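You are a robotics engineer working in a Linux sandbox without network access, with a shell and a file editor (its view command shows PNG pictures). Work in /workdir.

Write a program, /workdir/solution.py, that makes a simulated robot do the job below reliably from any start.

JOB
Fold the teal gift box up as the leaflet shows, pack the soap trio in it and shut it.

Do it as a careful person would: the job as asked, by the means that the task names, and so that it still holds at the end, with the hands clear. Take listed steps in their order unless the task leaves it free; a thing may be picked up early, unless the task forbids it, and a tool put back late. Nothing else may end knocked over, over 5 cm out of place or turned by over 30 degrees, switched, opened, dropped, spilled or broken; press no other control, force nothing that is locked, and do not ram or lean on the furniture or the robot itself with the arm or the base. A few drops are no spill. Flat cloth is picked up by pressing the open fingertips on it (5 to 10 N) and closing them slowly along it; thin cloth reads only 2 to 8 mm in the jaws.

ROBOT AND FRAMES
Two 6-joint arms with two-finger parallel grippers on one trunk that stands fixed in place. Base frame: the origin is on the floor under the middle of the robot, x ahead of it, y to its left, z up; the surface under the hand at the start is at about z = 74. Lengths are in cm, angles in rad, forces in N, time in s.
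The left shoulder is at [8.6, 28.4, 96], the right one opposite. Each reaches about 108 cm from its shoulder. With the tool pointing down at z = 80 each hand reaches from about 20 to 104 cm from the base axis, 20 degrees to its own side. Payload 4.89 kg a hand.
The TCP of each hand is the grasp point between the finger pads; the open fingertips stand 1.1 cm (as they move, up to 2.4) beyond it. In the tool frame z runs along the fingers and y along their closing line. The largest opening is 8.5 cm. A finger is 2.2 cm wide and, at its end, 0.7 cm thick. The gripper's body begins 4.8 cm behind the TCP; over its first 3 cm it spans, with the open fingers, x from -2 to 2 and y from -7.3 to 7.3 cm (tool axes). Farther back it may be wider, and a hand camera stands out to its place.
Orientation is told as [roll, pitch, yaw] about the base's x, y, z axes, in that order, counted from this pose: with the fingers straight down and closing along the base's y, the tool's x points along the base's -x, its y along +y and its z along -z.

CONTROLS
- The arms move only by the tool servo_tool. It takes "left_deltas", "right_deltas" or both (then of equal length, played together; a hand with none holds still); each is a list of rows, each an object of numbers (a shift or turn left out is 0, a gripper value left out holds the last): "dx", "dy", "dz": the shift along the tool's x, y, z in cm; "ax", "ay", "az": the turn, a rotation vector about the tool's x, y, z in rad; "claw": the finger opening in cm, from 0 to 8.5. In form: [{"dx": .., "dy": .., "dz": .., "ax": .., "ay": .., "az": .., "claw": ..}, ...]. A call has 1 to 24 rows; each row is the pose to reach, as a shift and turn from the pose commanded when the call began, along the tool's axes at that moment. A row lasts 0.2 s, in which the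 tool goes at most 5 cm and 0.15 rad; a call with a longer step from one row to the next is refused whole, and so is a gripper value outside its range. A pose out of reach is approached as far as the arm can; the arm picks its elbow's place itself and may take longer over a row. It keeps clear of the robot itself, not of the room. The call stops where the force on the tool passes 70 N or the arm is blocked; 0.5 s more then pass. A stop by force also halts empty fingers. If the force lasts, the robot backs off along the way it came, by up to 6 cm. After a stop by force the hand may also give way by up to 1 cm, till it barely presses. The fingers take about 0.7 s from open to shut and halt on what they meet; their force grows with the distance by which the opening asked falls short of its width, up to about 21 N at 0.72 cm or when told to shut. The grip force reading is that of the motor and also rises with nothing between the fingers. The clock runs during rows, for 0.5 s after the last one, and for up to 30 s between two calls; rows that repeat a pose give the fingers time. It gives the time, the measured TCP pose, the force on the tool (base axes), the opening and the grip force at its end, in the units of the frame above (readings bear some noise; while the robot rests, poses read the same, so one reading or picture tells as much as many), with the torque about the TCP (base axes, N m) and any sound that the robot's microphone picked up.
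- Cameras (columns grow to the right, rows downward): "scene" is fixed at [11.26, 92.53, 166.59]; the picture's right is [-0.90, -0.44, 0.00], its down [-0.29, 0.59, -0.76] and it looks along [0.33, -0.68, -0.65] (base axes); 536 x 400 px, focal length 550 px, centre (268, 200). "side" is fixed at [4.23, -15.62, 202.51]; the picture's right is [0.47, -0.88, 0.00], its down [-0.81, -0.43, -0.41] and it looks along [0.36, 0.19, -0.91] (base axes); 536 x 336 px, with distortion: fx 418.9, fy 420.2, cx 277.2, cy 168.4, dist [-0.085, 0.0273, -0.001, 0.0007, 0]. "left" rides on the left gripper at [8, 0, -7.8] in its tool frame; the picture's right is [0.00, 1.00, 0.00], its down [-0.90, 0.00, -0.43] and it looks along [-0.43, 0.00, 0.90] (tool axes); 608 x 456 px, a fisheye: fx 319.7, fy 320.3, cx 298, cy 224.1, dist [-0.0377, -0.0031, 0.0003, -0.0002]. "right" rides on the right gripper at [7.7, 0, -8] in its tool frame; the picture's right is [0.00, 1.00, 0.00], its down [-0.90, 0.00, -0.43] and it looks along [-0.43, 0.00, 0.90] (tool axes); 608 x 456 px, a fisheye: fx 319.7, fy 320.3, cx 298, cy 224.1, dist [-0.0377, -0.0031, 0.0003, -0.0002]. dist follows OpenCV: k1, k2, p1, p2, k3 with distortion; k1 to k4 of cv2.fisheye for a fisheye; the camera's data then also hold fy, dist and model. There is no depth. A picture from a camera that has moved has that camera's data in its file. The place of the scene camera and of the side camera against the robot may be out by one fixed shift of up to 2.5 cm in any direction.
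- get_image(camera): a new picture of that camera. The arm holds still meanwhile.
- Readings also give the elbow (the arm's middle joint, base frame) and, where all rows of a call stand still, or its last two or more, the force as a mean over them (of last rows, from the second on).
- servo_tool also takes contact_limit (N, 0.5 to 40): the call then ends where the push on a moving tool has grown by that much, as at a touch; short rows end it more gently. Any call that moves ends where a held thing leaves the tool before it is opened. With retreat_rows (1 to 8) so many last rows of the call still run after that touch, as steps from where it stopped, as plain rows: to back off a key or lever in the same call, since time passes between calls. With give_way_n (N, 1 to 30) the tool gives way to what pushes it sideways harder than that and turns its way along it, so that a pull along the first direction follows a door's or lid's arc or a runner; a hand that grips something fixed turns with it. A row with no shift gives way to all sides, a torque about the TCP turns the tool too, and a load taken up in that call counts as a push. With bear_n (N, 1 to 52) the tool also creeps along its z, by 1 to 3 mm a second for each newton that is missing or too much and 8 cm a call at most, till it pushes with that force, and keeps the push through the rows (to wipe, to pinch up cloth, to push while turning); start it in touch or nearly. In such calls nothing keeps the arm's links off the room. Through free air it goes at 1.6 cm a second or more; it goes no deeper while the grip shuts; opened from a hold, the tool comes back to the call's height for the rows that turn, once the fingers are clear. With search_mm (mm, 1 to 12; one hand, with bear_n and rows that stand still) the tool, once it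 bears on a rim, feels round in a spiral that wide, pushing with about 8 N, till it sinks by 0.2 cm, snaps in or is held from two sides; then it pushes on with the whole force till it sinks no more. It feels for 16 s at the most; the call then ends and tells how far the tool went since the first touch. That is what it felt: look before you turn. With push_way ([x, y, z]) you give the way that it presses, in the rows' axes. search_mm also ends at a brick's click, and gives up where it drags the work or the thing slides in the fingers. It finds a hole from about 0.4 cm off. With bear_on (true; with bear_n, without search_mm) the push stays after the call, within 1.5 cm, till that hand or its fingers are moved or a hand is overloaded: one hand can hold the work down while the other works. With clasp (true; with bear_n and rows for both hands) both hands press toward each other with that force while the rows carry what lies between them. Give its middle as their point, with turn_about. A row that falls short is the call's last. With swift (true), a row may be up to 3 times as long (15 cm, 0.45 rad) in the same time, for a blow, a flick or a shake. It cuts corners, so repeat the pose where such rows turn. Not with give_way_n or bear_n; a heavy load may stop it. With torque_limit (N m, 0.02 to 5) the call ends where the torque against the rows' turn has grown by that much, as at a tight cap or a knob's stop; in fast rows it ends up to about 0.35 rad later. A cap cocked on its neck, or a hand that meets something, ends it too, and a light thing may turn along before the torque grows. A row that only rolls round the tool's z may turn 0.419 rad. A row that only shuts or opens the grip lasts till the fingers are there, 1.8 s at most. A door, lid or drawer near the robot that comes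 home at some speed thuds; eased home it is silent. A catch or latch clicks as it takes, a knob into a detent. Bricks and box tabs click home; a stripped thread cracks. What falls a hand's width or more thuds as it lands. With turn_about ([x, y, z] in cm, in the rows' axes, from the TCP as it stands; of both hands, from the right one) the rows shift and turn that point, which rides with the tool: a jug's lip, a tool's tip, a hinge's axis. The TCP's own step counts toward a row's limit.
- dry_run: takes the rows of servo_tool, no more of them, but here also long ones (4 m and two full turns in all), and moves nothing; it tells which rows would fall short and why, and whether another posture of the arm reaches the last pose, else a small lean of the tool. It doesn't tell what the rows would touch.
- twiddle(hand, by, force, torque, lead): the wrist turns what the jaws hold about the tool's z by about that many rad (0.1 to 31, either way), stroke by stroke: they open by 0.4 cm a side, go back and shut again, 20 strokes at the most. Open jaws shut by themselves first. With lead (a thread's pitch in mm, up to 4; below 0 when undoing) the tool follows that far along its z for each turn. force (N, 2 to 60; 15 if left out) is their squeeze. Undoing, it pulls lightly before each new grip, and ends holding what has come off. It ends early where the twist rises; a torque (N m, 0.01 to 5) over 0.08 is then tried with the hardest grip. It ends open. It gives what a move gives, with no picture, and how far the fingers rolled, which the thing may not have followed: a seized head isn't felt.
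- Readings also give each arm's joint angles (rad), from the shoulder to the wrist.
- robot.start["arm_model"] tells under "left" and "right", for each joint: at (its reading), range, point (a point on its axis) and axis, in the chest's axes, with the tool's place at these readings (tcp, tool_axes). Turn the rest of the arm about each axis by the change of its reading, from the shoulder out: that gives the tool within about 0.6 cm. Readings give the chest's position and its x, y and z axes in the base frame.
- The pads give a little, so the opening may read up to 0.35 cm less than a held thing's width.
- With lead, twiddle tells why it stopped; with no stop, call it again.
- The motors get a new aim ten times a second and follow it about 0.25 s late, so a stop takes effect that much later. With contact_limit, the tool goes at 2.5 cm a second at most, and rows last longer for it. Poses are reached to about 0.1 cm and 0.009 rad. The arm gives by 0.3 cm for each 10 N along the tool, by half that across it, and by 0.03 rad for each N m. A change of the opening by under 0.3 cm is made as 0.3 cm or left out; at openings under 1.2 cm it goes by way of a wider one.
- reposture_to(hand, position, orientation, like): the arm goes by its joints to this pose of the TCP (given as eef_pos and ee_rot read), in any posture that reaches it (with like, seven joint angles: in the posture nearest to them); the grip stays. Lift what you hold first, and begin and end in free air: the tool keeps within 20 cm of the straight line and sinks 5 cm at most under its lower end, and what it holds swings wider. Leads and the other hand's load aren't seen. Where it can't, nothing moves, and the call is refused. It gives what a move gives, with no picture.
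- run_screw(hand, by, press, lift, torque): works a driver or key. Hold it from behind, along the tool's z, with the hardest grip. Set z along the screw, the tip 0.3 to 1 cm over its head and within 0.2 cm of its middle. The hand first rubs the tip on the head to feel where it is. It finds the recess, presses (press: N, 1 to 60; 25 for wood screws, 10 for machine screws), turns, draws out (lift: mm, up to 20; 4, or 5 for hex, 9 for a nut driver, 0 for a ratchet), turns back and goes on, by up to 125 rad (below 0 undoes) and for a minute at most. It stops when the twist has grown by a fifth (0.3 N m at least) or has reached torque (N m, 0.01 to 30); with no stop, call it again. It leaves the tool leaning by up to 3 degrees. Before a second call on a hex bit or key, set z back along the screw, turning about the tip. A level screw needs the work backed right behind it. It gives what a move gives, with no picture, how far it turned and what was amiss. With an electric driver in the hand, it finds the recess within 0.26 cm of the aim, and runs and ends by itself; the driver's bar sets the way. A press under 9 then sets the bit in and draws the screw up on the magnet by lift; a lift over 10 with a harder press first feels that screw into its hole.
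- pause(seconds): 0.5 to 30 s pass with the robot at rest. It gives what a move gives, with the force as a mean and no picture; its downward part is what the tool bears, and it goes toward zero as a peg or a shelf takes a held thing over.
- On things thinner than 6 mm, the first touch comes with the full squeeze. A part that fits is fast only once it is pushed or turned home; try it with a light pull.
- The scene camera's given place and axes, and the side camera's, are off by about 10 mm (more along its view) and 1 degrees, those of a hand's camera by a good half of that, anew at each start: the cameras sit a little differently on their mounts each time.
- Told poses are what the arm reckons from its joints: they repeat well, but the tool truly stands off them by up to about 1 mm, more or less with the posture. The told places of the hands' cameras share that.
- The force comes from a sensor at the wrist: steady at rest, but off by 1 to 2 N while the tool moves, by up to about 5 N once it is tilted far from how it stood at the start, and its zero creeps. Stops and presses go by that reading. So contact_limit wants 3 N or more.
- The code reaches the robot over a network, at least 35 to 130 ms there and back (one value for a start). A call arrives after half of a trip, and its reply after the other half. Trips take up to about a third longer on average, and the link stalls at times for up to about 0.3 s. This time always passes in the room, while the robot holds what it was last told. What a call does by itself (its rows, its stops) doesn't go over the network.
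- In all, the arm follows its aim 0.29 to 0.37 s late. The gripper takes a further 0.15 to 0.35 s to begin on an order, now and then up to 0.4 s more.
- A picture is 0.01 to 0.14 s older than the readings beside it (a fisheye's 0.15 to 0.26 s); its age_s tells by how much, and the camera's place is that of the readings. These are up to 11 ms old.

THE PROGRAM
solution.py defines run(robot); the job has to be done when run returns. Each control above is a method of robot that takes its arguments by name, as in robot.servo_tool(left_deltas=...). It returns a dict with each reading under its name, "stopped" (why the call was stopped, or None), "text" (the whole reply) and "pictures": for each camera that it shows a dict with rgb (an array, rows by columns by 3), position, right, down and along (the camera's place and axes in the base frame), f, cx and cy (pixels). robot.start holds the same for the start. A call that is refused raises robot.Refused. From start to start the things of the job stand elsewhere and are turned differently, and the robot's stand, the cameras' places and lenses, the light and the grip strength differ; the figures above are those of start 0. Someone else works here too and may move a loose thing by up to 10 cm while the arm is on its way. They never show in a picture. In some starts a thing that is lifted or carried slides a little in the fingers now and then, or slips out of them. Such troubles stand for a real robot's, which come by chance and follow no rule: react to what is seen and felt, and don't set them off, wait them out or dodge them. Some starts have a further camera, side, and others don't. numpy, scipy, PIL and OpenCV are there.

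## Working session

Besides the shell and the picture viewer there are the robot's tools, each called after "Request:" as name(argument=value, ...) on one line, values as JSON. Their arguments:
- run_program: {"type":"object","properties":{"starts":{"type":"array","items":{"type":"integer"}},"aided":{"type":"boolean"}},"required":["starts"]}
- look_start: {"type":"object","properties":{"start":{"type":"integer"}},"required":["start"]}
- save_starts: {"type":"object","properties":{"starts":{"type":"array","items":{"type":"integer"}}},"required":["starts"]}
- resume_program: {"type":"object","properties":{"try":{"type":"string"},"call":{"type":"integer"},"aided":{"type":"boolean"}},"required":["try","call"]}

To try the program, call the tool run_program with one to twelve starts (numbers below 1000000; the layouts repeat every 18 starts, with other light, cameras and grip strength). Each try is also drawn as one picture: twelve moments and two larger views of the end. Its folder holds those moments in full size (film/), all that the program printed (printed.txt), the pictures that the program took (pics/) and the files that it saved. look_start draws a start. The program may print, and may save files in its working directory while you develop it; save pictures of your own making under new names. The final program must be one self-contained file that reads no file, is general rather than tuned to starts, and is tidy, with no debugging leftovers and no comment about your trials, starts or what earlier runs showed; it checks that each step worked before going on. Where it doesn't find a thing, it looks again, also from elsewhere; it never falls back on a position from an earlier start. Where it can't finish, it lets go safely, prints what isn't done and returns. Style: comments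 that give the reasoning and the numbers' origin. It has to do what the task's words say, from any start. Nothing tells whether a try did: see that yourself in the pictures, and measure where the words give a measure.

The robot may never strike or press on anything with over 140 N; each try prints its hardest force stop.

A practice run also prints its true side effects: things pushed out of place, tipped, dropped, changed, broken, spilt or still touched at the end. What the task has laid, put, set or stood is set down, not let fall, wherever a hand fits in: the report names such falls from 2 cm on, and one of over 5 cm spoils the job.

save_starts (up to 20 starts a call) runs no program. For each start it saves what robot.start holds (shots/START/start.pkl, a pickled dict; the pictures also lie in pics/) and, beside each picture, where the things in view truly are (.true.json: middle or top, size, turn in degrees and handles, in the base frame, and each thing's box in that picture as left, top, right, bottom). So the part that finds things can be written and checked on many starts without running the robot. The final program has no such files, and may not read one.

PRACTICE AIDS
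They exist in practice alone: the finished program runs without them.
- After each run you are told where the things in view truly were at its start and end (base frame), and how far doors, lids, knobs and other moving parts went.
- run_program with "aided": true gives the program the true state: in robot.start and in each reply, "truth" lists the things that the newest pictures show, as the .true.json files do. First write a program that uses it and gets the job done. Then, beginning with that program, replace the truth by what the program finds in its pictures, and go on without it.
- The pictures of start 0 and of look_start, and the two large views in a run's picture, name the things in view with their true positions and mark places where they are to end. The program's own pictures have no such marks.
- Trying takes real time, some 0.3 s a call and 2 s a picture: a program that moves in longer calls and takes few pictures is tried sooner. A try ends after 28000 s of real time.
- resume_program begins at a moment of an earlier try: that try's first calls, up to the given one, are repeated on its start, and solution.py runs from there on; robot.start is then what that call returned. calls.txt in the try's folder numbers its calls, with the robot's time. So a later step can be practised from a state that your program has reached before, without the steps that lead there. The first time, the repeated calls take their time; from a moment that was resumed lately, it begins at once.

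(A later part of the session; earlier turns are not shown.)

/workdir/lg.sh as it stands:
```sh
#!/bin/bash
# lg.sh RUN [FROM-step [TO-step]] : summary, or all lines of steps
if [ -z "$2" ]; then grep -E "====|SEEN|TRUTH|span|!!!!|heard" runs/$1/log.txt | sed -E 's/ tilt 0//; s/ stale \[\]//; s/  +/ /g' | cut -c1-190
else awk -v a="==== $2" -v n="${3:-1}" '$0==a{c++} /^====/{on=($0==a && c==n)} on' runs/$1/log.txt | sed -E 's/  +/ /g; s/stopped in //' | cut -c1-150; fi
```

```bash
cd /workdir; ./lg.sh 068_start0 "right side wall" 1 | cut -c1-170
```

```text
==== right side wall
 [256] pin:633 l p=[ 2.98 -0.84 9.91] F=[1.8 0.5 0.9] w=0.0 
 [257] pin:634 l p=[ 3.03 -0.78 3.46] F=[-0.1 -0.2 -0.4] w=0.0 
 [258] pin:638 l p=[ 3.03 -0.76 3. ] F=[-0.4 0.4 0.5] w=0.0 
 [259] pin:639 l p=[ 3.03 -0.77 2.81] F=[ 1.4 -3.7 29.7] w=0.0 
[261] confirm (36.82 0.82 -90.7) fro truth (36.72 0.76 -90.6) fro
 [262] crease_side_flap:866 <l [ 3.01 -0.81 2.81] [ 2. -4. 30.]> r p=[24.06 -0. 13.99] F=[-0.3 -0.1 0.5] w=0.0 
 [263] scoop:697 <l [ 3.01 -0.81 2.81] [ 1. -4. 30.]> r p=[22.34 -0.32 8.36] F=[0.5 0.1 0. ] w=0.0 
 [264] scoop:699 <l [ 3.01 -0.8 2.81] [ 1. -4. 30.]> r p=[22.25 -0.25 2.89] F=[-0.2 -0.2 -0.2] w=0.0 
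 [265] scoop:703 <l [ 3.01 -0.8 2.81] [ 1. -3. 29.]> r p=[22.33 -0.3 2.39] F=[-0.1 0.2 0.6] w=0.0 row 7 (right hand): the force on the tool changed by
 [266] scoop:707 <l [ 3.01 -0.8 2.81] [ 1. -3. 30.]> r p=[21.62 -0.29 2.38] F=[1.6 0.1 2.5] w=0.0 
 [267] scoop:714 <l [ 3.01 -0.8 2.81] [ 1. -3. 29.]> r p=[21.53 -0.29 2.39] F=[10.2 -0.7 3.8] w=0.0 
 [268] scoop:714 <l [ 3.01 -0.8 2.81] [ 2. -3. 30.]> r p=[21.52 -0.29 2.39] F=[12.9 -0.5 4.1] w=0.0 
 [269] scoop:714 <l [ 3.01 -0.8 2.81] [ 2. -3. 30.]> r p=[21.51 -0.29 2.39] F=[16.4 0.7 4.1] w=0.0 
 [270] scoop:717 <l [ 3.12 -0.82 2.83] [ 4. -3. 30.]> r p=[19.57 -0.25 6.21] F=[4.2 0.3 2.4] w=0.0 
 [271] crease_side_flap:883 <l [ 3.25 -0.82 2.83] [ 4. -3. 30.]> r p=[ 8.56 -1.48 10.43] F=[0.6 0. 2.9] w=0.0 
 [272] crease_side_flap:885 <l [ 3.25 -0.81 2.83] [ 4. -3. 30.]> r p=[13.68 -1.14 14.17] F=[ 0.1 -0.3 0.3] w=6.99 
 [273] crease_side_flap:889 <l [ 3.25 -0.81 2.83] [ 4. -3. 29.]> r p=[14.51 -1.23 2.7 ] F=[ 2.2 -0.2 3.9] w=2.25 
 [274] crease_side_flap:891 <l [ 3.25 -0.81 2.83] [ 4. -2. 30.]> r p=[14.11 -1.16 2.61] F=[6.8 0.8 3.6] w=2.35 
 [275] crease_side_flap:891 <l [ 3.25 -0.81 2.83] [ 4. -3. 30.]> r p=[13.8 -1.17 2.76] F=[7.8 0.2 4.8] w=2.52 
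 [276] crease_side_flap:891 <l [ 3.25 -0.81 2.83] [ 4. -2. 30.]> r p=[13.4 -1.17 2.8 ] F=[11.2 0.1 4.7] w=2.52 
 [277] crease_side_flap:891 <l [ 3.25 -0.81 2.83] [ 5. -2. 30.]> r p=[13.84 -1.18 3.11] F=[16.7 -0.1 14.8] w=0.27 
 [278] crease_side_flap:891 <l [ 3.25 -0.81 2.83] [ 5. -2. 30.]> r p=[13.79 -1.18 3.11] F=[15.2 -0.1 14.4] w=0.27 
 [279] crease_side_flap:899 <l [ 3.25 -0.81 2.83] [ 5. -2. 30.]> r p=[13.54 -1.19 3.06] F=[13.3 -0. 8. ] w=0.27 
 [281] crease_side_flap:901 <l [ 3.26 -0.8 2.83] [ 4. -2. 30.]> r p=[13.23 -1.19 5.5 ] F=[-4. 1.7 -3. ] w=0.27 
 [282] crease_side_flap:902 <l [ 3.26 -0.8 2.83] [ 4. -3. 30.]> r p=[13.23 -1.22 5.52] F=[ 0. 0. -0.6] w=3.99 
 [283] crease_side_flap:903 <l [ 3.25 -0.8 2.83] [ 4. -3. 31.]> r p=[14.04 -1.22 12.77] F=[-0.3 -0. -0.2] w=3.99 
 [284] close_side_wall:909 <l [ 3.25 -0.8 2.83] [ 4. -3. 30.]> r p=[21.2 -1.17 6.17] F=[1.1 0.8 0.8] w=5.0 
 [285] close_side_wall:912 <l [ 3.25 -0.8 2.83] [ 4. -2. 30.]> r p=[ 8.65 -1.23 6.93] F=[2.4 0.6 0.7] w=5.04 
 [286] close_side_wall:913 <l [ 3.25 -0.8 2.83] [ 4. -2. 30.]> r p=[ 7.93 -1.12 6.56] F=[ 0.9 -0.3 -1. ] w=4.68 
 [287] close_side_wall:913 <l [ 3.25 -0.79 2.83] [ 4. -2. 30.]> r p=[ 7.24 -1.17 5.82] F=[-0.1 -0.7 0.7] w=4.43 
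 [288] close_side_wall:913 <l [ 3.25 -0.79 2.83] [ 4. -2. 30.]> r p=[ 7.69 -1.22 4.34] F=[-1.9 -0.8 1.2] w=3.44 
 [289] close_side_wall:913 <l [ 3.24 -0.79 2.83] [ 4. -2. 30.]> r p=[ 8.1 -1.19 3.95] F=[-2.8 -0.6 0.6] w=2.79 
 [290] close_side_wall:913 <l [ 3.14 -0.75 2.81] [-0. -2. 29.]> r p=[ 8.4 -1.16 4.02] F=[-11.2 -1.3 -0.5] w=2.25 
 [291] close_side_wall:913 <l [ 3.09 -0.77 2.81] [-2. -2. 29.]> r p=[ 8.73 -1.12 4.13] F=[-9.7 0.3 0.8] w=1.81 
 [292] close_side_wall:917 <l [ 3.08 -0.77 2.82] [-2. -1. 28.]> r p=[ 8.73 -1.07 3.88] F=[-5.2 -4.4 23.8] w=1.85 
 [293] close_side_wall:918 <l [ 3.08 -0.77 2.82] [-2. -2. 29.]> r p=[ 8.72 -1.07 3.88] F=[-1.3 0.1 -0.6] w=1.81 
 [294] close_side_wall:919 <l [ 3.08 -0.77 2.82] [-2. -2. 29.]> r p=[ 8.69 -1.03 3.89] F=[-0.8 -0.7 -1. ] w=3.04 
 [295] close_side_wall:920 <l [ 3.08 -0.77 2.81] [-2. -2. 29.]> r p=[ 8.78 -1.02 9.86] F=[-0.7 -0.6 -0.9] w=3.04 
 [296] close_side_wall:922 <l [ 3.08 -0.76 2.82] [-2. -2. 29.]> r p=[ 8.7 -1.26 9.82] F=[-0. 0.3 -0.1] w=0.0 
 [297] close_side_wall:923 <l [ 3.08 -0.76 2.81] [-2. -2. 28.]> r p=[ 8.8 -1.15 8.17] F=[-0.7 -0.5 0.5] w=0.0 
 [298] close_side_wall:924 <l [ 3.08 -0.77 2.82] [-2. -2. 28.]> r p=[ 8.82 -1.19 8.04] F=[ 2.4 -3.7 18.9] w=0.0 
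 [299] close_side_wall:925 <l [ 3.09 -0.76 2.82] [-2. -2. 29.]> r p=[ 8.79 -1.16 11.46] F=[-0.1 -0.3 -0.1] w=0.0 
 [300] close_side_wall:922 <l [ 3.09 -0.76 2.82] [-2. -2. 29.]> r p=[8.83 2.03 9.76] F=[-0.2 -0. 0.6] w=0.0 
 [301] close_side_wall:923 <l [ 3.09 -0.76 2.82] [-2. -2. 29.]> r p=[8.76 1.95 8.24] F=[0.2 0. 0.5] w=0.0 
 [302] close_side_wall:924 <l [ 3.09 -0.76 2.82] [-2. -1. 28.]> r p=[8.64 1.95 8. ] F=[-1.1 -3.7 16.9] w=0.0 
 [303] close_side_wall:925 <l [ 3.09 -0.76 2.82] [-2. -2. 28.]> r p=[ 8.87 1.93 11.38] F=[-0.1 0.1 -0.6] w=0.0 
 [304] close_side_wall:922 <l [ 3.09 -0.76 2.82] [-2. -1. 29.]> r p=[ 8.78 -2.97 9.88] F=[-0.3 0.2 0.4] w=0.0 
 [305] close_side_wall:923 <l [ 3.09 -0.76 2.82] [-2. -2. 29.]> r p=[ 8.74 -2.98 8.22] F=[ 0.5 -0.2 0.5] w=0.0 
 [306] close_side_wall:924 <l [ 3.09 -0.76 2.82] [-2. -1. 28.]> r p=[ 8.63 -3.03 7.97] F=[-1.1 -4.3 17.9] w=0.0 
 [307] close_side_wall:925 <l [ 3.09 -0.76 2.82] [-2. -1. 28.]> r p=[ 8.75 -3.02 11.35] F=[ 0.4 0.1 -0.3] w=0.0 
 [308] side_wall:1361 <l [ 3.09 -0.76 2.82] [-1. -1. 29.]> r p=[21.99 -2.92 22.95] F=[-0.1 -0.5 0.2] w=0.0 
 [309] unpin:649 l p=[ 3.25 -0.85 11.56] F=[ 0.1 0.7 -1. ] w=0.0 
 [310] pictures:1061 l p=[22.02 -2.87 23.01] F=[-2.1 -0.8 0.5] w=0.0 r p=[22.01 -2.92 23.06] F=[0.2 0.3 0.2] w=0.0 
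[314] t=605 SEEN (36.81 0.84 -90.6) front=88 back=85 Lfe=89 Lbe=91 Rfe=89 Rbe=89 Ro=51 Rt=55 Ri=65 agree 0.93 soap [ 40.64 -29.47 179.17 0.97]
 TRUTH (36.70 0.80 -90.6) front=85 back=90 tuck=2 Lfe=88 Lbe=90 Rfe=87 Rbe=89 Ro=51 Rt=64 Ri=52 tilt 0 soap ([40.6, -29.5, 75.4], -1.0) stale ['back',
```

```bash
cd /workdir; for r in runs/06[028]_start*; do n=$(basename $r); echo "$n"; awk '/^====/{on=($0 ~ /side wall/); if(on) printf("\n   %s: ", $2)} on && /scoop:/{s=$0} on && /crease_side_flap/ && s!=""{match(s,/F=\[[^]]*\] w/); printf("scoop %s ", substr(s,RSTART,RLENGTH)); s=""} on && /close_side_wall/{k++; if(k>=5 && k<=9){match($0,/F=\[[^]]*\] w=[0-9.]*/); printf("%s ", substr($0,RSTART,RLENGTH))}} /^====/{k=0} on && /heard/{printf("CLICK ")}' $r/log.txt | sed -E 's/  +/ /g; s/F=//g'; echo; done | cut -c1-230
```

```text
060_start1

 right: scoop [10.4 -1.1 8.2] w [-2.1 -1.5 3.2] w=3.64 [-3.1 -0.6 3.4] w=2.76 [-11.7 -0.6 2.2] w=2.16 [-3.5 -0.7 7. ] w=0.92 [-1.5 -0.8 1.7] w=3.0 CLICK 
 left: scoop [ 8.1 -0.2 6.2] w [-2.3 0. 0.2] w=3.69 [-4. -0.8 0. ] w=2.72 [-8.2 0.4 -0.1] w=2.24 [-1.5 0.4 3.7] w=0.92 [-1.9 -0.8 -0.8] w=3.04 CLICK 
060_start11

 right: scoop [ 7.5 -1. 4.3] w [-1. 0.5 1.9] w=3.63 [-1.5 0.9 1.9] w=2.66 [-7.4 1.5 0.5] w=1.81 [-5.5 2.4 2.7] w=0.93 [-0.3 1.5 0.5] w=3.0 CLICK 
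 left: scoop [11.7 0.2 8.5] w [-0.8 0.8 2. ] w=3.63 [-1.2 0.1 1.1] w=2.77 [-5.5 1.7 1.9] w=2.04 [-0.8 -0.2 6.9] w=0.93 [-0.2 0.8 0.8] w=3.03 CLICK 
060_start6

 right: scoop [4.3 0.5 1.6] w [-0.3 0.1 1.8] w=3.71 [-0.5 0.9 2.2] w=2.75 [-4.4 -0.6 1.4] w=1.79 [-3.6 -1.3 3.3] w=0.91 [1.2 0.1 1.1] w=3.01 CLICK 
 left: scoop [ 8.2 -0.9 6.2] w [ 0.9 -2.2 0.7] w=3.39 [-0.9 -1.5 -0.6] w=2.75 [-4.5 -2.2 0.4] w=1.84 [-1.5 -3.9 1. ] w=0.96 [ 0.7 -2.4 -1. ] w=3.04 CLICK 
060_start7

 right: scoop [11.4 -2.8 9.7] w [-0.5 -0.4 1.1] w=3.59 [-1.5 0.4 1.5] w=2.81 [-6. 0.6 0.9] w=1.81 [-5.3 0.4 2.4] w=0.93 [-2.5 -0.1 0.3] w=3.03 
 right: [1.2 1. 1.6] w=3.48 [-0.2 -0.3 0.1] w=3.44 [1.1 1.5 2. ] w=2.37 [ 0.5 -1.6 -0.7] w=1.44 [-3.1 -1.2 2.6] w=0.93 
 left: 
 left: 
 left: 
 left: 
 left: 
 left: 
062_start0

062_start1

 right: scoop [7.6 0.7 4.9] w [-2.4 -0.9 1.9] w=3.72 [-2.5 -0.1 3.7] w=2.76 [-10.2 -1.9 2.4] w=2.08 [-4.8 -2. 6.4] w=0.92 [-1.1 -5.7 27.9] w=0.92 CLICK 
 left: scoop [ 9.8 -0.8 7.3] w [-1.7 0.6 0.5] w=3.69 [-3. 0.2 -0.4] w=2.68 [-8.7 0.3 -0.8] w=2.16 [-0.1 -0.1 5.1] w=0.92 [ 2.3 -1.8 23.8] w=0.92 CLICK 
062_start13

 right: scoop [ 7.7 -1.5 5.1] w [-1.1 0.1 0.7] w=3.63 [-2.1 0.2 -0.5] w=2.75 [-7.3 -0.7 2.7] w=2.05 [-2.7 1.1 6.7] w=0.92 [ 1.4 -6.2 31.7] w=0.92 CLICK 
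 left: scoop [ 9. -0.8 7.1] w [1.7 0.7 1.7] w=3.72 [0.5 0.6 0.9] w=2.73 [-6.1 1. 1.8] w=2.11 [2.4 1.4 3.8] w=0.92 [ 4.8 -4.2 29.9] w=0.92 CLICK 
062_start15

 right: scoop [ 8.3 -1.1 4.6] w [-2.9 1.2 0.3] w=3.6 [-4.2 1.9 -1.1] w=2.73 [-9.6 0.6 2.2] w=2.0 [-5. -0. 5.1] w=0.93 [-1.7 -3.2 29.7] w=0.93 CLICK 
 right: [-1.6 0.4 -0.8] w=3.6 [-1.1 0.3 -1.1] w=2.73 [-1.6 0. -1.1] w=1.73 [-6.2 -0.6 -1.5] w=0.93 [-2.4 -6.3 28.2] w=0.93 
 left: scoop [ 8.8 -0.4 6.3] w [-1.3 0.5 2.8] w=3.6 [-3.4 -0.4 0.9] w=2.73 [-5.7 1. 2. ] w=1.73 [-4.8 1.8 3. ] w=0.93 [-1.7 -5.3 31.8] w=0.93 CLICK 
 left: [-0.4 0.1 1.2] w=3.6 [-0.1 0.4 0.9] w=2.67 [0.1 0.2 0.5] w=1.68 [-3.7 0.1 1.2] w=0.95 [-0.6 -6.5 29.5] w=0.95 
062_start4

 right: scoop [5.7 0.8 2.1] w [-0.1 -0.3 3.3] w=3.6 [-1.4 -1.7 1.8] w=2.72 [-8.7 0.3 2.4] w=2.08 [-2.3 -0.3 5.7] w=0.92 [ 2.7 -7. 33.2] w=0.92 CLICK 
 left: scoop [ 7. -1.4 4.3] w [-1.8 0.3 2.4] w=3.68 [-2.4 -0.7 0.9] w=2.68 [-9.1 -0.1 0.7] w=2.12 [ 0.1 -1. 5. ] w=0.92 [ 2.4 -5.3 32.9] w=0.92 CLICK 
062_start6

 right: scoop [4.4 0. 1.8] w [ 0. -0.1 2.4] w=3.68 [-1.1 0.8 2. ] w=2.72 [-8.1 0.9 2.5] w=2.11 [-2. -1.6 8.1] w=0.91 [ 0. -6.2 29.5] w=0.96 CLICK 
 left: scoop [ 8.2 -1.7 5.5] w [-0.6 -1.3 1.1] w=3.6 [-1. -2.5 0.1] w=2.72 [-5.2 -0.3 0.2] w=2.16 [-1.1 -1.1 2.6] w=0.91 [ 3.2 -7.1 25.6] w=0.96 CLICK 
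062_start7

 right: scoop [ 9.9 -1.8 6.7] w [-1.7 -0.4 1.9] w=3.66 [-2.4 0.8 1.8] w=2.66 [-8.1 -0.8 1.7] w=2.07 [-1.8 0.2 3.4] w=0.93 [ 2.2 -4.8 32.9] w=0.93 CLICK 
 left: scoop [ 8.6 -2.4 6.6] w [-1.1 -2.2 -0.3] w=3.66 [-1.5 -0.7 -0.3] w=2.66 [-3.2 -3.7 1.5] w=1.96 [-2.3 -1.6 2.9] w=0.93 [ 3.6 -5.6 22.7] w=0.93 CLICK 
062_start8

 right: scoop [4.6 0.4 2. ] w [ 1.4 -0.8 0.4] w=3.6 [ 0.1 -0.7 -1.2] w=3.64 [-0.1 -1.5 -1.4] w=2.76 [-6. -1.7 -0.9] w=2.13 [ 3.5 -2.3 4.2] w=0.91 CLICK 
 left: scoop [ 3.7 -0.4 2.1] w [ 1. -2.7 1.7] w=3.71 [-0.4 -0.7 1.2] w=2.76 [-3. -2.2 1.2] w=2.17 [ 3. -1.3 4.5] w=0.91 [ 4.5 -8. 28.6] w=0.91 CLICK 
068_start0

 right: scoop [4.2 0.3 2.4] w [-1.9 -0.8 1.2] w=3.44 [-2.8 -0.6 0.6] w=2.79 [-11.2 -1.3 -0.5] w=2.25 [-9.7 0.3 0.8] w=1.81 [-5.2 -4.4 23.8] w=1.85 
 right: [ 0.3 -0.2 0.7] w=3.67 [-0.4 -0.7 0.4] w=2.73 [-3.4 -1.9 1.1] w=2.08 [-4.3 -0.3 1.1] w=1.36 [-1.9 -2.8 21. ] w=1.36 CLICK 
 left: scoop [3.8 0.4 2.2] w [-1.5 -0.7 1.4] w=3.44 [-3.9 -0.9 -0.5] w=2.79 [-8.3 -0.4 -0.8] w=2.25 [-6.2 -1. 2.7] w=1.45 [-0.5 -2.7 22.8] w=1.36 CLICK 
068_start2

 right: scoop [ 5.3 -0.5 2.7] w [-1.2 -0.2 2.4] w=3.38 [-3.1 0.3 -0.2] w=2.74 [-10.4 -1.3 0.3] w=2.13 [-0.7 1.2 4.2] w=1.18 [ 3.6 -5.5 30.2] w=0.95 CLICK 
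 left: scoop [5.9 0.2 2.6] w [-1. 0.5 2.7] w=3.76 [-2.6 0.1 1.1] w=2.77 [-6.1 1.3 1.6] w=2.17 [-2.1 3.1 1.2] w=0.91 [ 4.3 -3.5 25.4] w=0.91 CLICK 
068_start3

 right: scoop [3.7 0.4 1.1] w [ 1.4 -1.4 0.2] w=3.6 [ 0.7 1.3 -0.5] w=2.71 [-4.8 0.6 0.4] w=2.16 [-8.1 2.8 -1.1] w=1.88 [-3.6 -4.5 31. ] w=1.84 
 right: [ 2.1 -0.2 -0.9] w=3.6 [ 0.9 1.7 -1.1] w=2.71 [-1.4 1.2 -1.7] w=1.96 [-1.2 0.3 1.4] w=0.92 [ 4.3 -4.3 28.5] w=0.92 CLICK 
 left: scoop [ 4.3 -0. 1.6] w [-0.9 -0.7 0.9] w=3.64 [-2.4 -1.2 -0.1] w=2.76 [-7.7 -1. 0.7] w=2.16 [-1.9 -2.8 6. ] w=1.03 [ 1.6 -4.4 26.7] w=0.92 CLICK 
068_start6

 right: scoop [4.5 0.4 1.7] w [-0.4 -0.5 3.4] w=3.65 [-0.8 0.3 3.1] w=2.8 [-6.3 1.2 2.7] w=2.08 [-1.8 -0.4 7.1] w=0.91 [ 0.3 -6.2 28.7] w=0.96 CLICK 
 left: scoop [ 3.9 -0.3 0.8] w [-0.4 -1. 0.7] w=3.71 [-1.3 -2.3 0.1] w=2.75 [-7. -0. 0.6] w=2.16 [-2.1 -1.5 3.8] w=0.91 [ 0.1 -7.1 22.1] w=0.96 CLICK 
068_start8

 right: scoop [ 9. -1.8 6.3] w [ 0.6 -1.2 -1. ] w=3.6 [ 0.9 -1.6 -1.2] w=2.69 [ 0.7 -1.3 -1.2] w=1.68 [-5.4 -1.1 -1.4] w=0.32 [-3.3 -2.7 18.9] w=0.32 
 left: scoop [3.7 0.4 1.6] w [ 0.3 -1.6 3.6] w=3.53 [-0.4 -3. 2.9] w=2.76 [-5.5 -1.3 0.4] w=1.78 [-1.3 -0.4 2.4] w=0.94 [ 2.3 -7.5 26.3] w=0.94 
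068_start9
```

```bash
cd /workdir; ./lg.sh 068_start8 "left side wall" 1 | cut -c1-170 | awk 'NR<8 || NR>26' | head -40; ./lg.sh 068_start0 | sed -n 1,40p
```

```text
==== left side wall
 [288] hold_wall:674 r p=[ 8.91 -1.22 11.46] F=[ 0.7 0.3 -0.8] w=3.01 
 [289] hold_wall:675 r p=[ 8.94 -1.19 3.32] F=[-0.5 -0.3 0.6] w=3.01 
 [290] hold_wall:678 r p=[ 9.01 -1.14 3.41] F=[ 0.8 -0.1 0.1] w=0.28 
 [291] hold_wall:679 r p=[ 8.99 -1.1 3.23] F=[ 4.4 -4.2 29. ] w=0.28 
[293] confirm (55.02 -2.57 -95.2) fr truth (54.99 -2.50 -95.3) fr
 [294] crease_side_flap:866 l p=[24. -0.03 14.09] F=[ 0.4 -0.3 0.3] w=0.0 <r [ 8.88 -1.19 3.22] [ 4. -4. 28.]> 
 [315] crease_side_flap:903 l p=[13.82 -1.2 12.74] F=[-0.2 -0.3 -0.2] w=3.99 <r [ 9.14 -1.11 3.15] [10. -3. 30.]> 
 [316] close_side_wall:909 l p=[21.16 -1.25 6.12] F=[-1.6 2.1 -1.4] w=5.0 <r [ 9.14 -1.11 3.15] [ 6. -4. 29.]> 
 [317] close_side_wall:912 l p=[ 8.72 -1.16 6.97] F=[2.2 0.4 1.1] w=5.04 <r [ 9.11 -1.11 3.15] [ 6. -4. 29.]> 
 [318] close_side_wall:913 l p=[ 7.98 -1.18 6.76] F=[ 2.5 -1.4 5.4] w=4.58 <r [ 9.11 -1.12 3.17] [ 6. -3. 29.]> 
 [319] close_side_wall:913 l p=[ 7.33 -1.16 5.89] F=[ 1.6 -1.5 2.9] w=4.51 <r [ 9.11 -1.12 3.17] [ 6. -5. 32.]> 
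 [320] close_side_wall:913 l p=[ 7.64 -1.19 4.32] F=[ 0.3 -1.6 3.6] w=3.53 <r [ 9.11 -1.12 3.17] [ 6. -3. 29.]> 
 [321] close_side_wall:913 l p=[ 8.1 -1.22 3.93] F=[-0.4 -3. 2.9] w=2.76 <r [ 9.11 -1.12 3.17] [ 6. -4. 30.]> 
 [322] close_side_wall:913 l p=[ 8.47 -1.18 3.93] F=[-5.5 -1.3 0.4] w=1.78 <r [ 9.04 -1.09 3.14] [ 4. -3. 29.]> 
 [323] close_side_wall:913 l p=[ 9.02 -1.15 4. ] F=[-1.3 -0.4 2.4] w=0.94 <r [ 8.91 -1.07 3.12] [ 1. -2. 31.]> 
 [324] close_side_wall:917 l p=[ 9.01 -1.14 3.97] F=[ 2.3 -7.5 26.3] w=0.94 <r [ 8.91 -1.07 3.12] [ 1. -0. 30.]> 
 [325] close_side_wall:918 l p=[ 9.02 -1.14 3.97] F=[-0.7 -4.6 3.4] w=0.94 <r [ 8.91 -1.07 3.12] [ 0. -1. 31.]> 
 [326] close_side_wall:919 l p=[ 9.04 -1.1 3.91] F=[ 1.6 -1.9 1.6] w=3.04 <r [ 8.91 -1.06 3.1 ] [ 1. -2. 31.]> 
 [327] close_side_wall:920 l p=[ 9.07 -1.05 9.87] F=[ 1.7 -1.6 1.3] w=3.04 <r [ 8.91 -1.06 3.1 ] [ 1. -2. 31.]> 
 [328] close_side_wall:922 l p=[ 8.71 -1.2 9.93] F=[-0.1 0.1 -0.1] w=0.0 <r [ 8.91 -1.06 3.1 ] [ 1. -1. 30.]> 
 [329] close_side_wall:923 l p=[ 8.84 -1.15 8.17] F=[0.1 0.2 0.5] w=0.0 <r [ 8.91 -1.06 3.1 ] [ 1. -2. 31.]> 
 [330] close_side_wall:924 l p=[ 8.82 -1.14 8.07] F=[ 2.2 -4.1 20.7] w=0.0 <r [ 8.91 -1.06 3.1 ] [ 0. -1. 30.]> 
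 [331] close_side_wall:925 l p=[ 8.84 -1.22 11.3 ] F=[ 0.2 -0. -0.3] w=0.0 <r [ 8.91 -1.06 3.1 ] [ 1. -2. 30.]> 
 [332] close_side_wall:922 l p=[8.8 2.01 9.92] F=[-0. -0.1 0.4] w=0.0 <r [ 8.91 -1.06 3.1 ] [ 1. -2. 31.]> 
 [333] close_side_wall:923 l p=[8.84 2.06 8.16] F=[-0.4 -0.6 2.3] w=0.0 <r [ 8.91 -1.06 3.1 ] [ 1. -1. 30.]> 
 [334] close_side_wall:924 l p=[8.83 2.06 8.08] F=[ 1.4 -3.6 19.9] w=0.0 <r [ 8.91 -1.06 3.09] [ 0. -1. 30.]> 
 [335] close_side_wall:925 l p=[ 8.8 2. 11.38] F=[-0.5 0.4 0.4] w=0.0 <r [ 8.91 -1.06 3.09] [ 1. -2. 31.]> 
 [336] close_side_wall:922 l p=[ 8.78 -2.94 9.8 ] F=[ 0.3 -0.3 0. ] w=0.0 <r [ 8.91 -1.06 3.09] [ 1. -1. 30.]> 
 [337] close_side_wall:923 l p=[ 8.78 -3.01 8.16] F=[ 0.5 -0.8 0.5] w=0.0 <r [ 8.91 -1.06 3.09] [ 1. -1. 30.]> 
 [338] close_side_wall:924 l p=[ 8.75 -3.01 8.1 ] F=[ 2.1 -3.5 17.8] w=0.0 <r [ 8.91 -1.06 3.09] [ 1. -0. 29.]> 
 [339] close_side_wall:925 l p=[ 8.78 -3.03 11.34] F=[ 0.1 -0.3 -0.7] w=0.0 <r [ 8.91 -1.06 3.09] [ 1. -1. 30.]> 
 [340] side_wall:1361 l p=[22. -3.01 23.04] F=[-0.9 0.9 -0.2] w=0.0 <r [ 8.9 -1.05 3.09] [ 1. -1. 29.]> 
 [341] leave_wall:684 r p=[20.01 -5.29 17.55] F=[ 0.5 -0.4 -0.6] w=0.0 
 [342] pictures:1061 l p=[22.02 -3.09 23.02] F=[ 0.5 -0.3 -0.3] w=0.0 r p=[22. -2.89 22.98] F=[-0.7 0.6 0.5] w=0.0 
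[346] t=653 SEEN (55.13 -2.37 -95.5) front=90 back=90 Lfe=90 Lbe=90 Lo=90 Lt=93 Li=87 Rfe=90 Rbe=90 Ro=90 Rt=93 Ri=87 agree 0.55 soap [ 62.84 -37.11 1
 TRUTH (55.20 -2.40 -95.5) front=92 back=83 Lfe=90 Lbe=90 Lo=90 Lt=72 Li=107 Rfe=90 Rbe=88 Ri=20 tilt 0 soap ([63.0, -37.0, 75.4], -180.0) stale ['lid
==== find box
span [22.5 68.5] mounts {'left': array([-0.16, 0.32, 0.6 , -0.08, 0.41, -1.94]), 'right': array([ 0.16, -0.38, -0.64, -0.74, 0.29, 0.13])}
[10] t=9 SEEN (35.59 11.44 -73.7) agree 0.98 soap [ 38.54 -20.72 116.64 0.97]
 TRUTH (36.22 11.10 -74.5) soap ([38.7, -21.2, 75.4], 115.0)
==== set soap aside
[30] t=44 SEEN (35.62 11.38 -73.5) agree 0.97 soap [ 40.5 -29.29 180.3 0.96]
 TRUTH (36.22 11.10 -74.5) soap ([40.6, -29.5, 75.4], -1.0)
==== slide box
!!!! Setback('stopped in row 5 (left hand): the force on the tool passed its limit at 87 N (the readings are from after the stop); the commanded pose is no
[42] t=63 SEEN (35.47 10.42 -74.2) agree 0.97 soap [ 40.47 -29.22 180.16 0.96]
 TRUTH (36.09 10.11 -75.1) soap ([40.6, -29.5, 75.4], -1.0)
==== slide box
!!!! Setback('stopped in row 6 (left hand): the force on the tool passed its limit at 70 N (the readings are from after the stop); the commanded pose is no
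[54] t=82 SEEN (35.39 9.38 -75.0) agree 0.97 soap [ 40.46 -29.25 180.19 0.97]
 TRUTH (35.97 9.06 -76.0) soap ([40.6, -29.5, 75.4], -1.0)
==== slide box
!!!! Setback('stopped in row 6 (left hand): the force on the tool passed its limit at 72 N (the readings are from after the stop); the commanded pose is no
[66] t=101 SEEN (35.29 8.24 -75.9) agree 0.97 soap [ 40.42 -29.24 179.82 0.96]
 TRUTH (35.90 7.97 -76.9) soap ([40.6, -29.5, 75.4], -1.0)
==== slide box
[75] t=117 SEEN (36.13 1.58 -85.1) agree 0.97 soap [ 40.48 -29.1 179.86 0.97]
 TRUTH (36.66 1.20 -86.0) soap ([40.6, -29.5, 75.4], -1.0)
==== slide box
!!!! Setback('stopped in row 6 (left hand): the force on the tool passed its limit at 70 N (the readings are from after the stop); the commanded pose is no
[87] t=136 SEEN (36.33 0.65 -88.1) agree 0.98 soap [ 40.43 -29.17 0.23 0.98]
 TRUTH (36.86 0.30 -89.1) soap ([40.6, -29.5, 75.4], -1.0)
==== calibrate
[107] t=155 SEEN (36.95 0.33 -89.0) agree 0.98 soap [ 40.62 -29.55 179.36 0.97]
 TRUTH (36.86 0.30 -89.1) soap ([40.6, -29.5, 75.4], -1.0)
span [23. 68.5] mounts {'left': array([-0.27, 1.08, 1.09, -0.14, -0.1 , -1.25]), 'right': array([-0.06, -0.12, -0.28, -0.69, 0.1 , 0.82])}
==== front wall
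[131] t=211 SEEN (36.52 0.56 -88.9) front=91 Lfe=-25 Rfe=-25 agree 0.97 soap [ 40.62 -29.51 179.16 0.97]
 TRUTH (36.43 0.50 -89.1) front=90 Lfe=-26 Rfe=-26 soap ([40.6, -29.5, 75.4], -1.0)
==== raise tuck flap
[155] t=259 SEEN (37.32 0.69 -88.6) front=90 tuck=62 Lfe=-25 Rfe=-26 agree 0.97 soap [ 40.61 -29.5 178.98 0.97]
 TRUTH (37.26 0.64 -88.5) front=90 Lfe=-26 Rfe=-26 soap ([40.6, -29.5, 75.4], -1.0) stale ['tuck']
==== back wall
[193] t=348 SEEN (37.40 0.84 -88.6) front=90 back=89 tuck=2 Lfe=-25 Lbe=-19 Rfe=-26 Rbe=-20 agree 0.94 soap [ 40.64 -29.52 179.11 0.97]
 TRUTH (37.30 0.80 -88.8) front=90 tuck=2 Lfe=-26 Lbe=-18 Rfe=-26 Rbe=-18 soap ([40.6, -29.5, 75.4], -1.0) stale ['back', 'front', 'lid']
==== right ears
```

```bash
cd /workdir; ./lg.sh 068_start8 | sed -n '/square walls/,$p' | head -60; ls runs/068_start8 runs/068_start8/pics | head -100 | tr '\n' ' '
```

```text
==== square walls
[230] t=447 SEEN (55.02 -2.71 -94.6) front=92 back=93 Lfe=91 Lbe=90 Rfe=91 Rbe=89 agree 0.92 soap [ 62.86 -36.93 180.71 0.98]
 TRUTH (55.03 -2.70 -94.6) front=84 back=81 Lfe=90 Lbe=88 Rfe=91 Rbe=88 soap ([63.0, -37.0, 75.4], -180.0) stale ['back', 'front', 'lid']
==== right side wall
[287] t=547 SEEN (54.98 -2.47 -95.4) front=91 back=84 Lfe=92 Lbe=90 Rfe=90 Rbe=90 Ro=90 Rt=93 Ri=87 agree 0.87 soap [ 62.86 -37.1 180.71 0.98]
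 TRUTH (55.00 -2.50 -95.5) front=91 back=92 Lfe=90 Lbe=88 Rfe=89 Rbe=88 Ri=20 soap ([63.0, -37.0, 75.4], -180.0) stale ['back', 'front', 'lid']
==== left side wall
[346] t=653 SEEN (55.13 -2.37 -95.5) front=90 back=90 Lfe=90 Lbe=90 Lo=90 Lt=93 Li=87 Rfe=90 Rbe=90 Ro=90 Rt=93 Ri=87 agree 0.55 soap [ 62.84 -37.11 180.68 0.98]
 TRUTH (55.20 -2.40 -95.5) front=92 back=83 Lfe=90 Lbe=90 Lo=90 Lt=72 Li=107 Rfe=90 Rbe=88 Ri=20 soap ([63.0, -37.0, 75.4], -180.0) stale ['lid']
==== open lid
 [358] leave_wall:684 l p=[20.13 -5.13 17.64] F=[-0.1 -0.2 -0.7] w=0.0 ['heard: click, click'] 
[363] t=683 SEEN (55.27 -2.38 -95.3) front=90 back=90 lid=-19 tuck=-3 Lfe=90 Lbe=90 Lo=90 Lt=93 Li=87 Rfe=90 Rbe=90 Ro=90 Rt=93 Ri=87 agree 0.83 soap [ 62.85 -37.09 180.39 0.98]
 TRUTH (55.20 -2.30 -95.5) front=91 back=83 tuck=-5 Lfe=90 Lbe=90 Lo=90 Lt=81 Li=98 Rfe=90 Rbe=88 Ri=20 soap ([63.0, -37.0, 75.4], -180.0) stale ['lid']
==== pack soap
!!!! Setback('the box has been moved')
[387] t=718 SEEN (53.11 -0.33 -114.4) front=90 back=90 lid=-17 tuck=-7 Lfe=90 Lbe=90 Lo=90 Lt=93 Li=87 Rfe=90 Rbe=90 Ro=90 Rt=93 Ri=87 agree 0.82 soap [ 52.91 -22.5 84.83 0.97]
 TRUTH (53.00 -0.30 -114.6) front=91 back=88 lid=-16 tuck=-5 Lfe=90 Lbe=90 Lo=90 Lt=81 Li=98 Rfe=90 Rbe=88 Rt=-2 Ri=9 soap ([53.1, -22.1, 75.7], -95.0)
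==== pack soap
[414] t=757 SEEN (54.48 17.59 -105.4) front=90 back=90 lid=-17 tuck=-6 Lfe=90 Lbe=90 Lo=90 Lt=93 Li=87 Rfe=90 Rbe=90 Ro=90 Rt=93 Ri=87 agree 0.84 soap [52.38 -1.11 65.57 0.95]
 TRUTH (54.40 17.67 -105.6) front=91 back=88 lid=-16 tuck=-5 Lfe=90 Lbe=90 Lo=90 Lt=81 Li=98 Rfe=90 Rbe=88 soap ([52.6, -0.2, 75.7], -114.0) stale ['lid']
==== pack soap
[436] t=792 SEEN (54.57 17.59 -105.3) front=90 back=90 lid=-17 tuck=-6 Lfe=90 Lbe=90 Lo=90 Lt=93 Li=87 Rfe=90 Rbe=90 Ro=90 Rt=93 Ri=87 agree 0.82 soap [53.94 17.62 74.96 0.96]
 TRUTH (54.43 17.60 -105.2) front=91 back=88 lid=-16 tuck=-5 Lfe=90 Lbe=90 Lo=90 Lt=81 Li=98 Rfe=90 Rbe=88 Ri=13 soap ([54.0, 17.7, 75.7], -105.0) stale ['lid']
==== tuck flap
!!!! Setback('the right arm fell short of its pose')
runs/068_start8: calls.txt film film.png log.txt pics printed.txt snap.jsonl solution.py  runs/068_start8/pics: 000_left.json 000_left.png 000_right.json 000_right.png 000_scene.json 000_scene.png 000_side.json 000_side.png 003_left.json 003_left.png 005_right.json 005_right.png 009_left.json 009_left.png 011_right.json 011_right.png 015_right.json 015_right.png 029_right.json 029_right.png 032_left.json 032_left.png 035_right.json 035_right.png 046_left.json 046_left.png 048_right.json 048_right.png 057_left.json 057_left.png 059_right.json 059_right.png 063_left.json 063_left.png 065_right.json 065_right.png 068_left.json 068_left.png 071_right.json 071_right.png 074_left.json 074_left.png 076_right.json 076_right.png 080_left.json 080_left.png 082_right.json 082_right.png 090_right.json 090_right.png 111_left.json 111_left.png 113_right.json 113_right.png 121_left.json 121_left.png 123_right.json 123_right.png 130_right.json 130_right.png 150_left.json 150_left.png 152_right.json 152_right.png 159_right.json 159_right.png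 195_left.json 195_left.png 197_right.json 197_right.png 204_right.json 204_right.png 220_left.json 220_left.png 222_right.json 222_right.png 228_left.json 228_left.png 244_left.json 244_left.png 246_right.json 246_right.png 253_right.json 253_right.png 268_left.json 268_left.png 270_right.json 270_right.png 277_right.json 
```

```bash
cd /workdir; ./lg.sh 068_start9 | grep -v "^====" | cut -c1-130 | head -30; for k in 1 3 4; do ./lg.sh 068_start9 "slide box" $k | head -8; done; cat mk.py; cat src/dev.py
```

```text
span [18. 65.] mounts {'left': array([-0.01, -0. , -0.14, -0.54, 0.23, -0.49]), 'right': array([ 0. , 0.2 , -0.74, 0.44, -0.64, 0.
[10] t=9 SEEN (36.52 22.27 -64.0) agree 0.98 soap [ 41.52 -12.95 69.32 0.97]
 TRUTH (36.29 21.93 -64.1) soap ([41.3, -13.3, 75.4], -110.0)
[29] t=38 SEEN (36.47 22.36 -63.9) agree 0.97 soap [ 36.31 -29.06 -0.04 0.96]
 TRUTH (36.30 21.94 -64.0) soap ([36.3, -29.5, 75.4], 180.0)
!!!! Setback('the left arm fell short of its pose')
[42] t=57 SEEN (35.71 20.37 -65.9) agree 0.92 soap [ 36.31 -29.06 -0.04 0.96]
 TRUTH (35.52 19.98 -66.0) soap ([36.3, -29.5, 75.4], 180.0)
!!!! Setback('the left arm fell short of its pose')
[55] t=76 SEEN (35.00 18.36 -68.0) agree 0.88 soap [ 36.42 -29.32 179.35 0.93]
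 TRUTH (34.82 17.94 -67.9) soap ([36.3, -29.5, 75.4], 180.0)
!!!! Setback('stopped in row 8 (left hand): the force on the tool passed its limit at 70 N (the readings are from after the stop);
[67] t=95 SEEN (34.49 15.87 -70.4) agree 0.85 soap [ 36.37 -29.18 179.31 0.95]
 TRUTH (34.30 15.44 -70.6) soap ([36.3, -29.5, 75.4], 180.0)
!!!! Setback('stopped in row 8 (left hand): the force on the tool passed its limit at 95 N (the readings are from after the stop);
[79] t=114 SEEN (34.00 13.53 -72.3) agree 0.87 soap [ 36.32 -29.2 179.68 0.96]
 TRUTH (33.79 13.10 -72.5) soap ([36.3, -29.5, 75.4], 180.0)
!!!! Setback('stopped in row 7 (left hand): the force on the tool passed its limit at 95 N (the readings are from after the stop);
[91] t=132 SEEN (33.58 11.49 -74.2) agree 0.89 soap [ 36.44 -29. 179.75 0.96]
 TRUTH (33.41 11.08 -74.4) soap ([36.3, -29.5, 75.4], 180.0)
!!!! Setback('stopped in row 6 (left hand): the force on the tool passed its limit at 70 N (the readings are from after the stop);
[103] t=150 SEEN (33.23 10.32 -75.0) agree 0.94 soap [ 36.29 -28.9 180.2 0.95]
 TRUTH (33.06 9.90 -74.8) soap ([36.3, -29.5, 75.4], 180.0)
!!!! Setback('stopped in row 6 (left hand): the force on the tool passed its limit at 70 N (the readings are from after the stop);
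[115] t=168 SEEN (32.87 9.03 -76.0) agree 0.96 soap [ 36.31 -29.05 -0.21 0.96]
 TRUTH (32.72 8.64 -76.1) soap ([36.3, -29.5, 75.4], 180.0)
!!!! Setback('stopped in row 6 (left hand): the force on the tool passed its limit at 92 N (the readings are from after the stop);
[127] t=186 SEEN (32.54 7.65 -77.3) agree 0.98 soap [ 36.26 -28.96 179.85 0.96]
 TRUTH (32.32 7.21 -77.4) soap ([36.3, -29.5, 75.4], 180.0)
!!!! Setback('stopped in row 5 (left hand): the force on the tool passed its limit at 73 N (the readings are from after the stop);
==== slide box
 [30] slide:1183 l p=[10.8 -5.3 12.68] F=[ 0.1 -0.5 0.6] w=0.0 r p=[16.2 5.68 12.68] F=[0.2 0.3 0. ] w=0.0 
 [31] slide:1184 l p=[10.77 -5.25 5.37] F=[ 0.4 0.2 -0.5] w=0.0 r p=[16.19 5.69 4.12] F=[ 0.3 -0.2 0.4] w=0.0 
 [32] slide:1190 l p=[10.77 -5.24 5.25] F=[-0.1 -0.3 0. ] w=0.0 r p=[16.18 5.66 2.69] F=[0.5 0.7 2.4] w=0.0 
 [33] slide:1190 l p=[ 3.39 -4. 5.19] F=[-0.3 -0.4 0.5] w=0.0 r p=[22.63 1.64 2.7 ] F=[-0.9 -0.1 -1. ] w=0.0 
!!!! Setback('the left arm fell short of its pose')
 [34] withdraw:658 r p=[22.61 1.64 2.68] F=[-0.7 -0.5 1.4] w=0.0 
 [35] withdraw:660 r p=[22.58 1.6 23.94] F=[-0.6 0.3 -1.1] w=0.0 
==== slide box
 [56] slide:1183 l p=[11.16 -4.59 12.58] F=[ 0.4 -0.2 -0.2] w=0.0 r p=[16.53 4.61 12.58] F=[ 1. -0.1 -0.3] w=0.0 
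 [57] slide:1184 l p=[11.14 -4.44 3.24] F=[ 0.2 -0.5 0.4] w=0.0 r p=[16.54 4.51 3.28] F=[-0.8 0.3 0.3] w=0.0 
 [58] slide:1190 l p=[ 8.19 -3.71 2.68] F=[1.5 0.9 3.2] w=0.0 r p=[19.94 2.88 2.71] F=[0.5 0.3 0.9] w=0.0 row 8 (left hand): the force on the tool pas
!!!! Setback('row 8 (left hand): the force on the tool passed its limit at 70 N (the readings are from after the stop); the commanded pose is no
 [59] withdraw:658 r p=[19.97 2.86 2.72] F=[ 0.6 -0.4 0. ] w=0.0 
 [60] withdraw:660 r p=[20. 2.75 24.08] F=[ 0.3 -0. -0.8] w=0.0 
 [61] withdraw:658 l p=[ 8.27 -3.67 2.77] F=[-0.1 0.8 -0.6] w=0.0 
==== slide box
 [68] slide:1183 l p=[11.33 -4.06 12.55] F=[ 1.5 -0.1 0.3] w=0.0 r p=[16.74 3.77 12.62] F=[-0.2 0.7 -0.3] w=0.0 
 [69] slide:1184 l p=[11.35 -4.05 3.27] F=[-0.3 -0.3 0.1] w=0.0 r p=[16.69 3.77 3.27] F=[-0.3 -0.7 0.4] w=0.0 
 [70] slide:1190 l p=[ 8.78 -3.28 2.68] F=[0.2 0.5 2.4] w=0.0 r p=[19.55 2.37 2.71] F=[ 0.9 -0. -0.5] w=0.0 row 8 (left hand): the force on the tool p
!!!! Setback('row 8 (left hand): the force on the tool passed its limit at 95 N (the readings are from after the stop); the commanded pose is no
 [71] withdraw:658 r p=[19.54 2.39 2.7 ] F=[ 0.9 -0. -0.7] w=0.0 
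 [72] withdraw:660 r p=[19.63 2.39 23.93] F=[ 0.5 0.7 -0.6] w=0.0 
 [73] withdraw:658 l p=[ 8.8 -3.29 2.68] F=[-0.1 -0.3 0.6] w=0.0 
#!/usr/bin/env python3
# mk.py final | mk.py [key=value ...]  (truth=0/1 last=step peeks=a,b  from=TRY first=step)
import sys, json, glob, py_compile
a=dict(x.split('=',1) for x in sys.argv[1:] if '=' in x)
src=''.join(open(f).read() for f in sorted(glob.glob('/workdir/src/[a-z]_*.py')))
if 'final' in sys.argv: src=src.rstrip()+'\n'
else:
    snap=None
    if 'from' in a:
        S=[json.loads(l) for l in open(f"/workdir/runs/{a['from']}/snap.jsonl")]
        snap=[s for s in S if s['tag']=='begin '+a['first']][int(a.get('nth',0))]
        L=open(f"/workdir/runs/{a['from']}/calls.txt").read().strip().split('\n')
        print('resume call',snap['n'],'of',len(L))
        if 'casts' not in snap:
            import vt; snap['casts']={h:vt.cast_of(f"/workdir/runs/{a['from']}/pics",h).tolist() for h in vt.HANDS}
        snap.pop('tsoap',0); snap.pop('truth',0); snap.update(eval(a.get('set','{}')))
    src+=f"MAXN={a.get('n',60)}\nLAST={a.get('last')!r}\nPEEKS={a.get('peeks','').split(',')!r}\nPEEK={a.get('cam','')!r}\nWATCH={a.get('watch','').split(',')!r}\nPEEKF={a.get('funcs','').split(',')!r}\nSNAP={snap!r}\n"+open('/workdir/src/dev.py').read()
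open('/workdir/solution.py','w').write(src); py_compile.compile('/workdir/solution.py',doraise=True)
# ---- development wrapper (not part of the final program)
import json, sys, traceback
np.set_printoptions(suppress=True,precision=2,linewidth=250)
def log(*a):
    with open('log.txt','a') as f: print(*a,file=f)
TN={'front':'front wall','back':'back wall','lid':'lid','tuck':'tuck flap'}
for _h in HANDS:
    TN.update({f'{_h} front ear':f'{_h} front ear',f'{_h} back ear':f'{_h} back ear',f'{_h} wing':f'{_h} lid wing',f'{_h} outer':f'{_h} outer wall',f'{_h} top':f'{_h} wall top',f'{_h} inner':f'{_h} inner wall'})
def short(k): return k if ' ' not in k else k[0].upper()+''.join(w[0] for w in k.split()[1:])
def fmt(s): return '(%.2f %.2f %.1f) '%(s['x'],s['y'],s['yaw'])+' '.join(f'{short(k)}={s[k]:.0f}' for k in NAMES[1:] if abs(s[k])>1.5)
class Dev(Job):
    def __init__(s,robot):
        s.n=0; s.T={}; s.new={}; s.npic=0; s.peek=False
        super().__init__(robot)
    def call(s,control,**a):
        r=super().call(control,**a); s.n+=1
        if control=='get_image':
            s.npic+=1
            if 'truth' in r:
                tr=r['truth']; tr=tr['things'] if isinstance(tr,dict) else tr
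                N={t['name'].replace('teal gift box ',''):t for t in tr}; s.T.update(N); s.new.update(N)
        elif control=='servo_tool':
            s.new={}
            f=sys._getframe(1)
            while f.f_code.co_name in ('move','go','travel','open','bear','press','call','go_gently'): f=f.f_back
            o=f'  [{s.n}] {f.f_code.co_name}:{f.f_lineno}'
            for h in s.hands.values():
                if h.name+'_deltas' in a: o+=f" {h.name[0]} p={h.position} F={h.force.round(1)} w={h.read('width')}"
                elif np.linalg.norm(h.force)>6: o+=f" <{h.name[0]} {h.position} {h.force.round(0)}>"
            hd=re.findall(r'^heard.*',r['text'],re.M)
            log(o,hd or '',(r['stopped'] or '')[:90])
            if s.peek and 'truth' in r and f.f_code.co_name in PEEKF:
                for c in PEEK.split('+'):
                    q=s.robot.get_image(camera=c); s.n+=1; s.npic+=1
                    tr=q['truth']; tr=tr['things'] if isinstance(tr,dict) else tr
                    N={t['name'].replace('teal gift box ',''):t for t in tr}; s.T.update(N); s.new.update(N)
                log('        ',' '.join(f"{short(k)}={s.new[n]['now']:.0f}" for k,n in TN.items() if n in s.new and any(w in k for w in WATCH)))
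        return r
    def truth(s):
        if 'teal gift box' not in s.T: return None
        b=s.T['teal gift box']; a=math.radians(b['yaw']); st=dict(s.box)
        loc={'front wall':(0,-5.63),'back wall':(0,5.65),'left outer wall':(-9.32,0),'right outer wall':(9.32,0),'teal gift box':(0,0)}
        P=[v for k,v in loc.items() if k in s.new]; Q=[s.new[k].get('pivot',s.new[k]['centre'])[:2] for k in loc if k in s.new]
        o=b['centre'][:2]
        if len(P)>=3:
            P=np.array(P);Q=np.array(Q);p=P-P.mean(0);q=Q-Q.mean(0)
            a=math.atan2((p[:,0]*q[:,1]-p[:,1]*q[:,0]).sum(),(p*q).sum()); o=Q.mean(0)-turn(Z,math.degrees(a))[:2,:2]@P.mean(0)
        st.update(x=o[0],y=o[1],yaw=math.degrees(a))
        for k,n in TN.items():
            if n in s.T: st[k]=s.T[n]['now']
        return st
    KEEP=('box','soap','span','calibrated','packed')
    def snap(s,tag,**k):
        d={q:getattr(s,q) for q in s.KEEP}; d.update({q:sorted(getattr(s,q)) for q in ('loose','creased','locked')})
        with open('snap.jsonl','a') as f: print(json.dumps(dict(tag=tag,n=s.n,**d,attempts=s.attempts,casts={h:m.tolist() for h,m in s.casts.items()},mounts={h:m.tolist() for h,m in s.mounts.items()},truth=s.truth(),tsoap=s.T.get('soap trio'),npic=s.npic,fresh=[k for k,n in TN.items() if n in s.new],**k),default=lambda x:x.item()),file=f)
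    def report(s):
        t=s.truth(); so=s.T.get('soap trio')
        log(f'[{s.n}] t={s.reply["clock"]:.0f} SEEN ',fmt(s.box),'agree %.2f'%agreement(s.views,s.box),'soap',s.soap and np.array(s.soap))
        if t: log('      TRUTH ',fmt(t),'tilt',s.T['teal gift box']['tilt'],'soap',so and (so['centre'],so['yaw']),'stale',[short(k) for k in sorted(s.loose) if TN[k] not in s.new])
    def look(s):
        before,ex=dict(s.box),dict(s.expected)
        super().look(); s.report(); s.snap('look',before=before,expected=ex)
    def confirm(s,hand):
        super().confirm(hand); t=s.truth()
        log(f'[{s.n}] confirm',fmt(s.box)[:22],'truth',t and fmt(t)[:22])
    def let_go(s):
        log('!!!!',repr(sys.exc_info()[1])[:150]); super().let_go()
    def attempt(s,name,*a):
        log('====',name); s.peek=name in PEEKS; s.snap('begin '+name); s.order.append(name)
        super().attempt(name,*a)
        if name in ('find box','calibrate'): log('span',np.array(s.span),'mounts',s.mounts)
        if name=='find box': s.report()
        if name==LAST or len(s.order)>=MAXN: raise KeyboardInterrupt
def run(robot):
    if SNAP:
        robot.start['pictures']={h:np.array(SNAP['casts'][h]) for h in HANDS}; globals()['colour_cast']=lambda p:p
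    j=Dev(robot); j.order=[]
    if SNAP:
        for q in j.KEEP: setattr(j,q,SNAP.get(q,q=='calibrated'))
        for q in ('loose','creased','locked'): setattr(j,q,set(SNAP.get(q,[])))
        j.attempts.update(SNAP.get('attempts',{}))
        for h in HANDS: j.mounts[h][:]=SNAP['mounts'][h]
    try: print('result',j.work())
    except KeyboardInterrupt: pass
    except Exception as e:
        log(traceback.format_exc()[-900:]); print('FAILED',repr(e))
    print(', '.join(k+(f' x{n}' if n>1 else '') for k,n in collections.Counter(j.order).items()))
```

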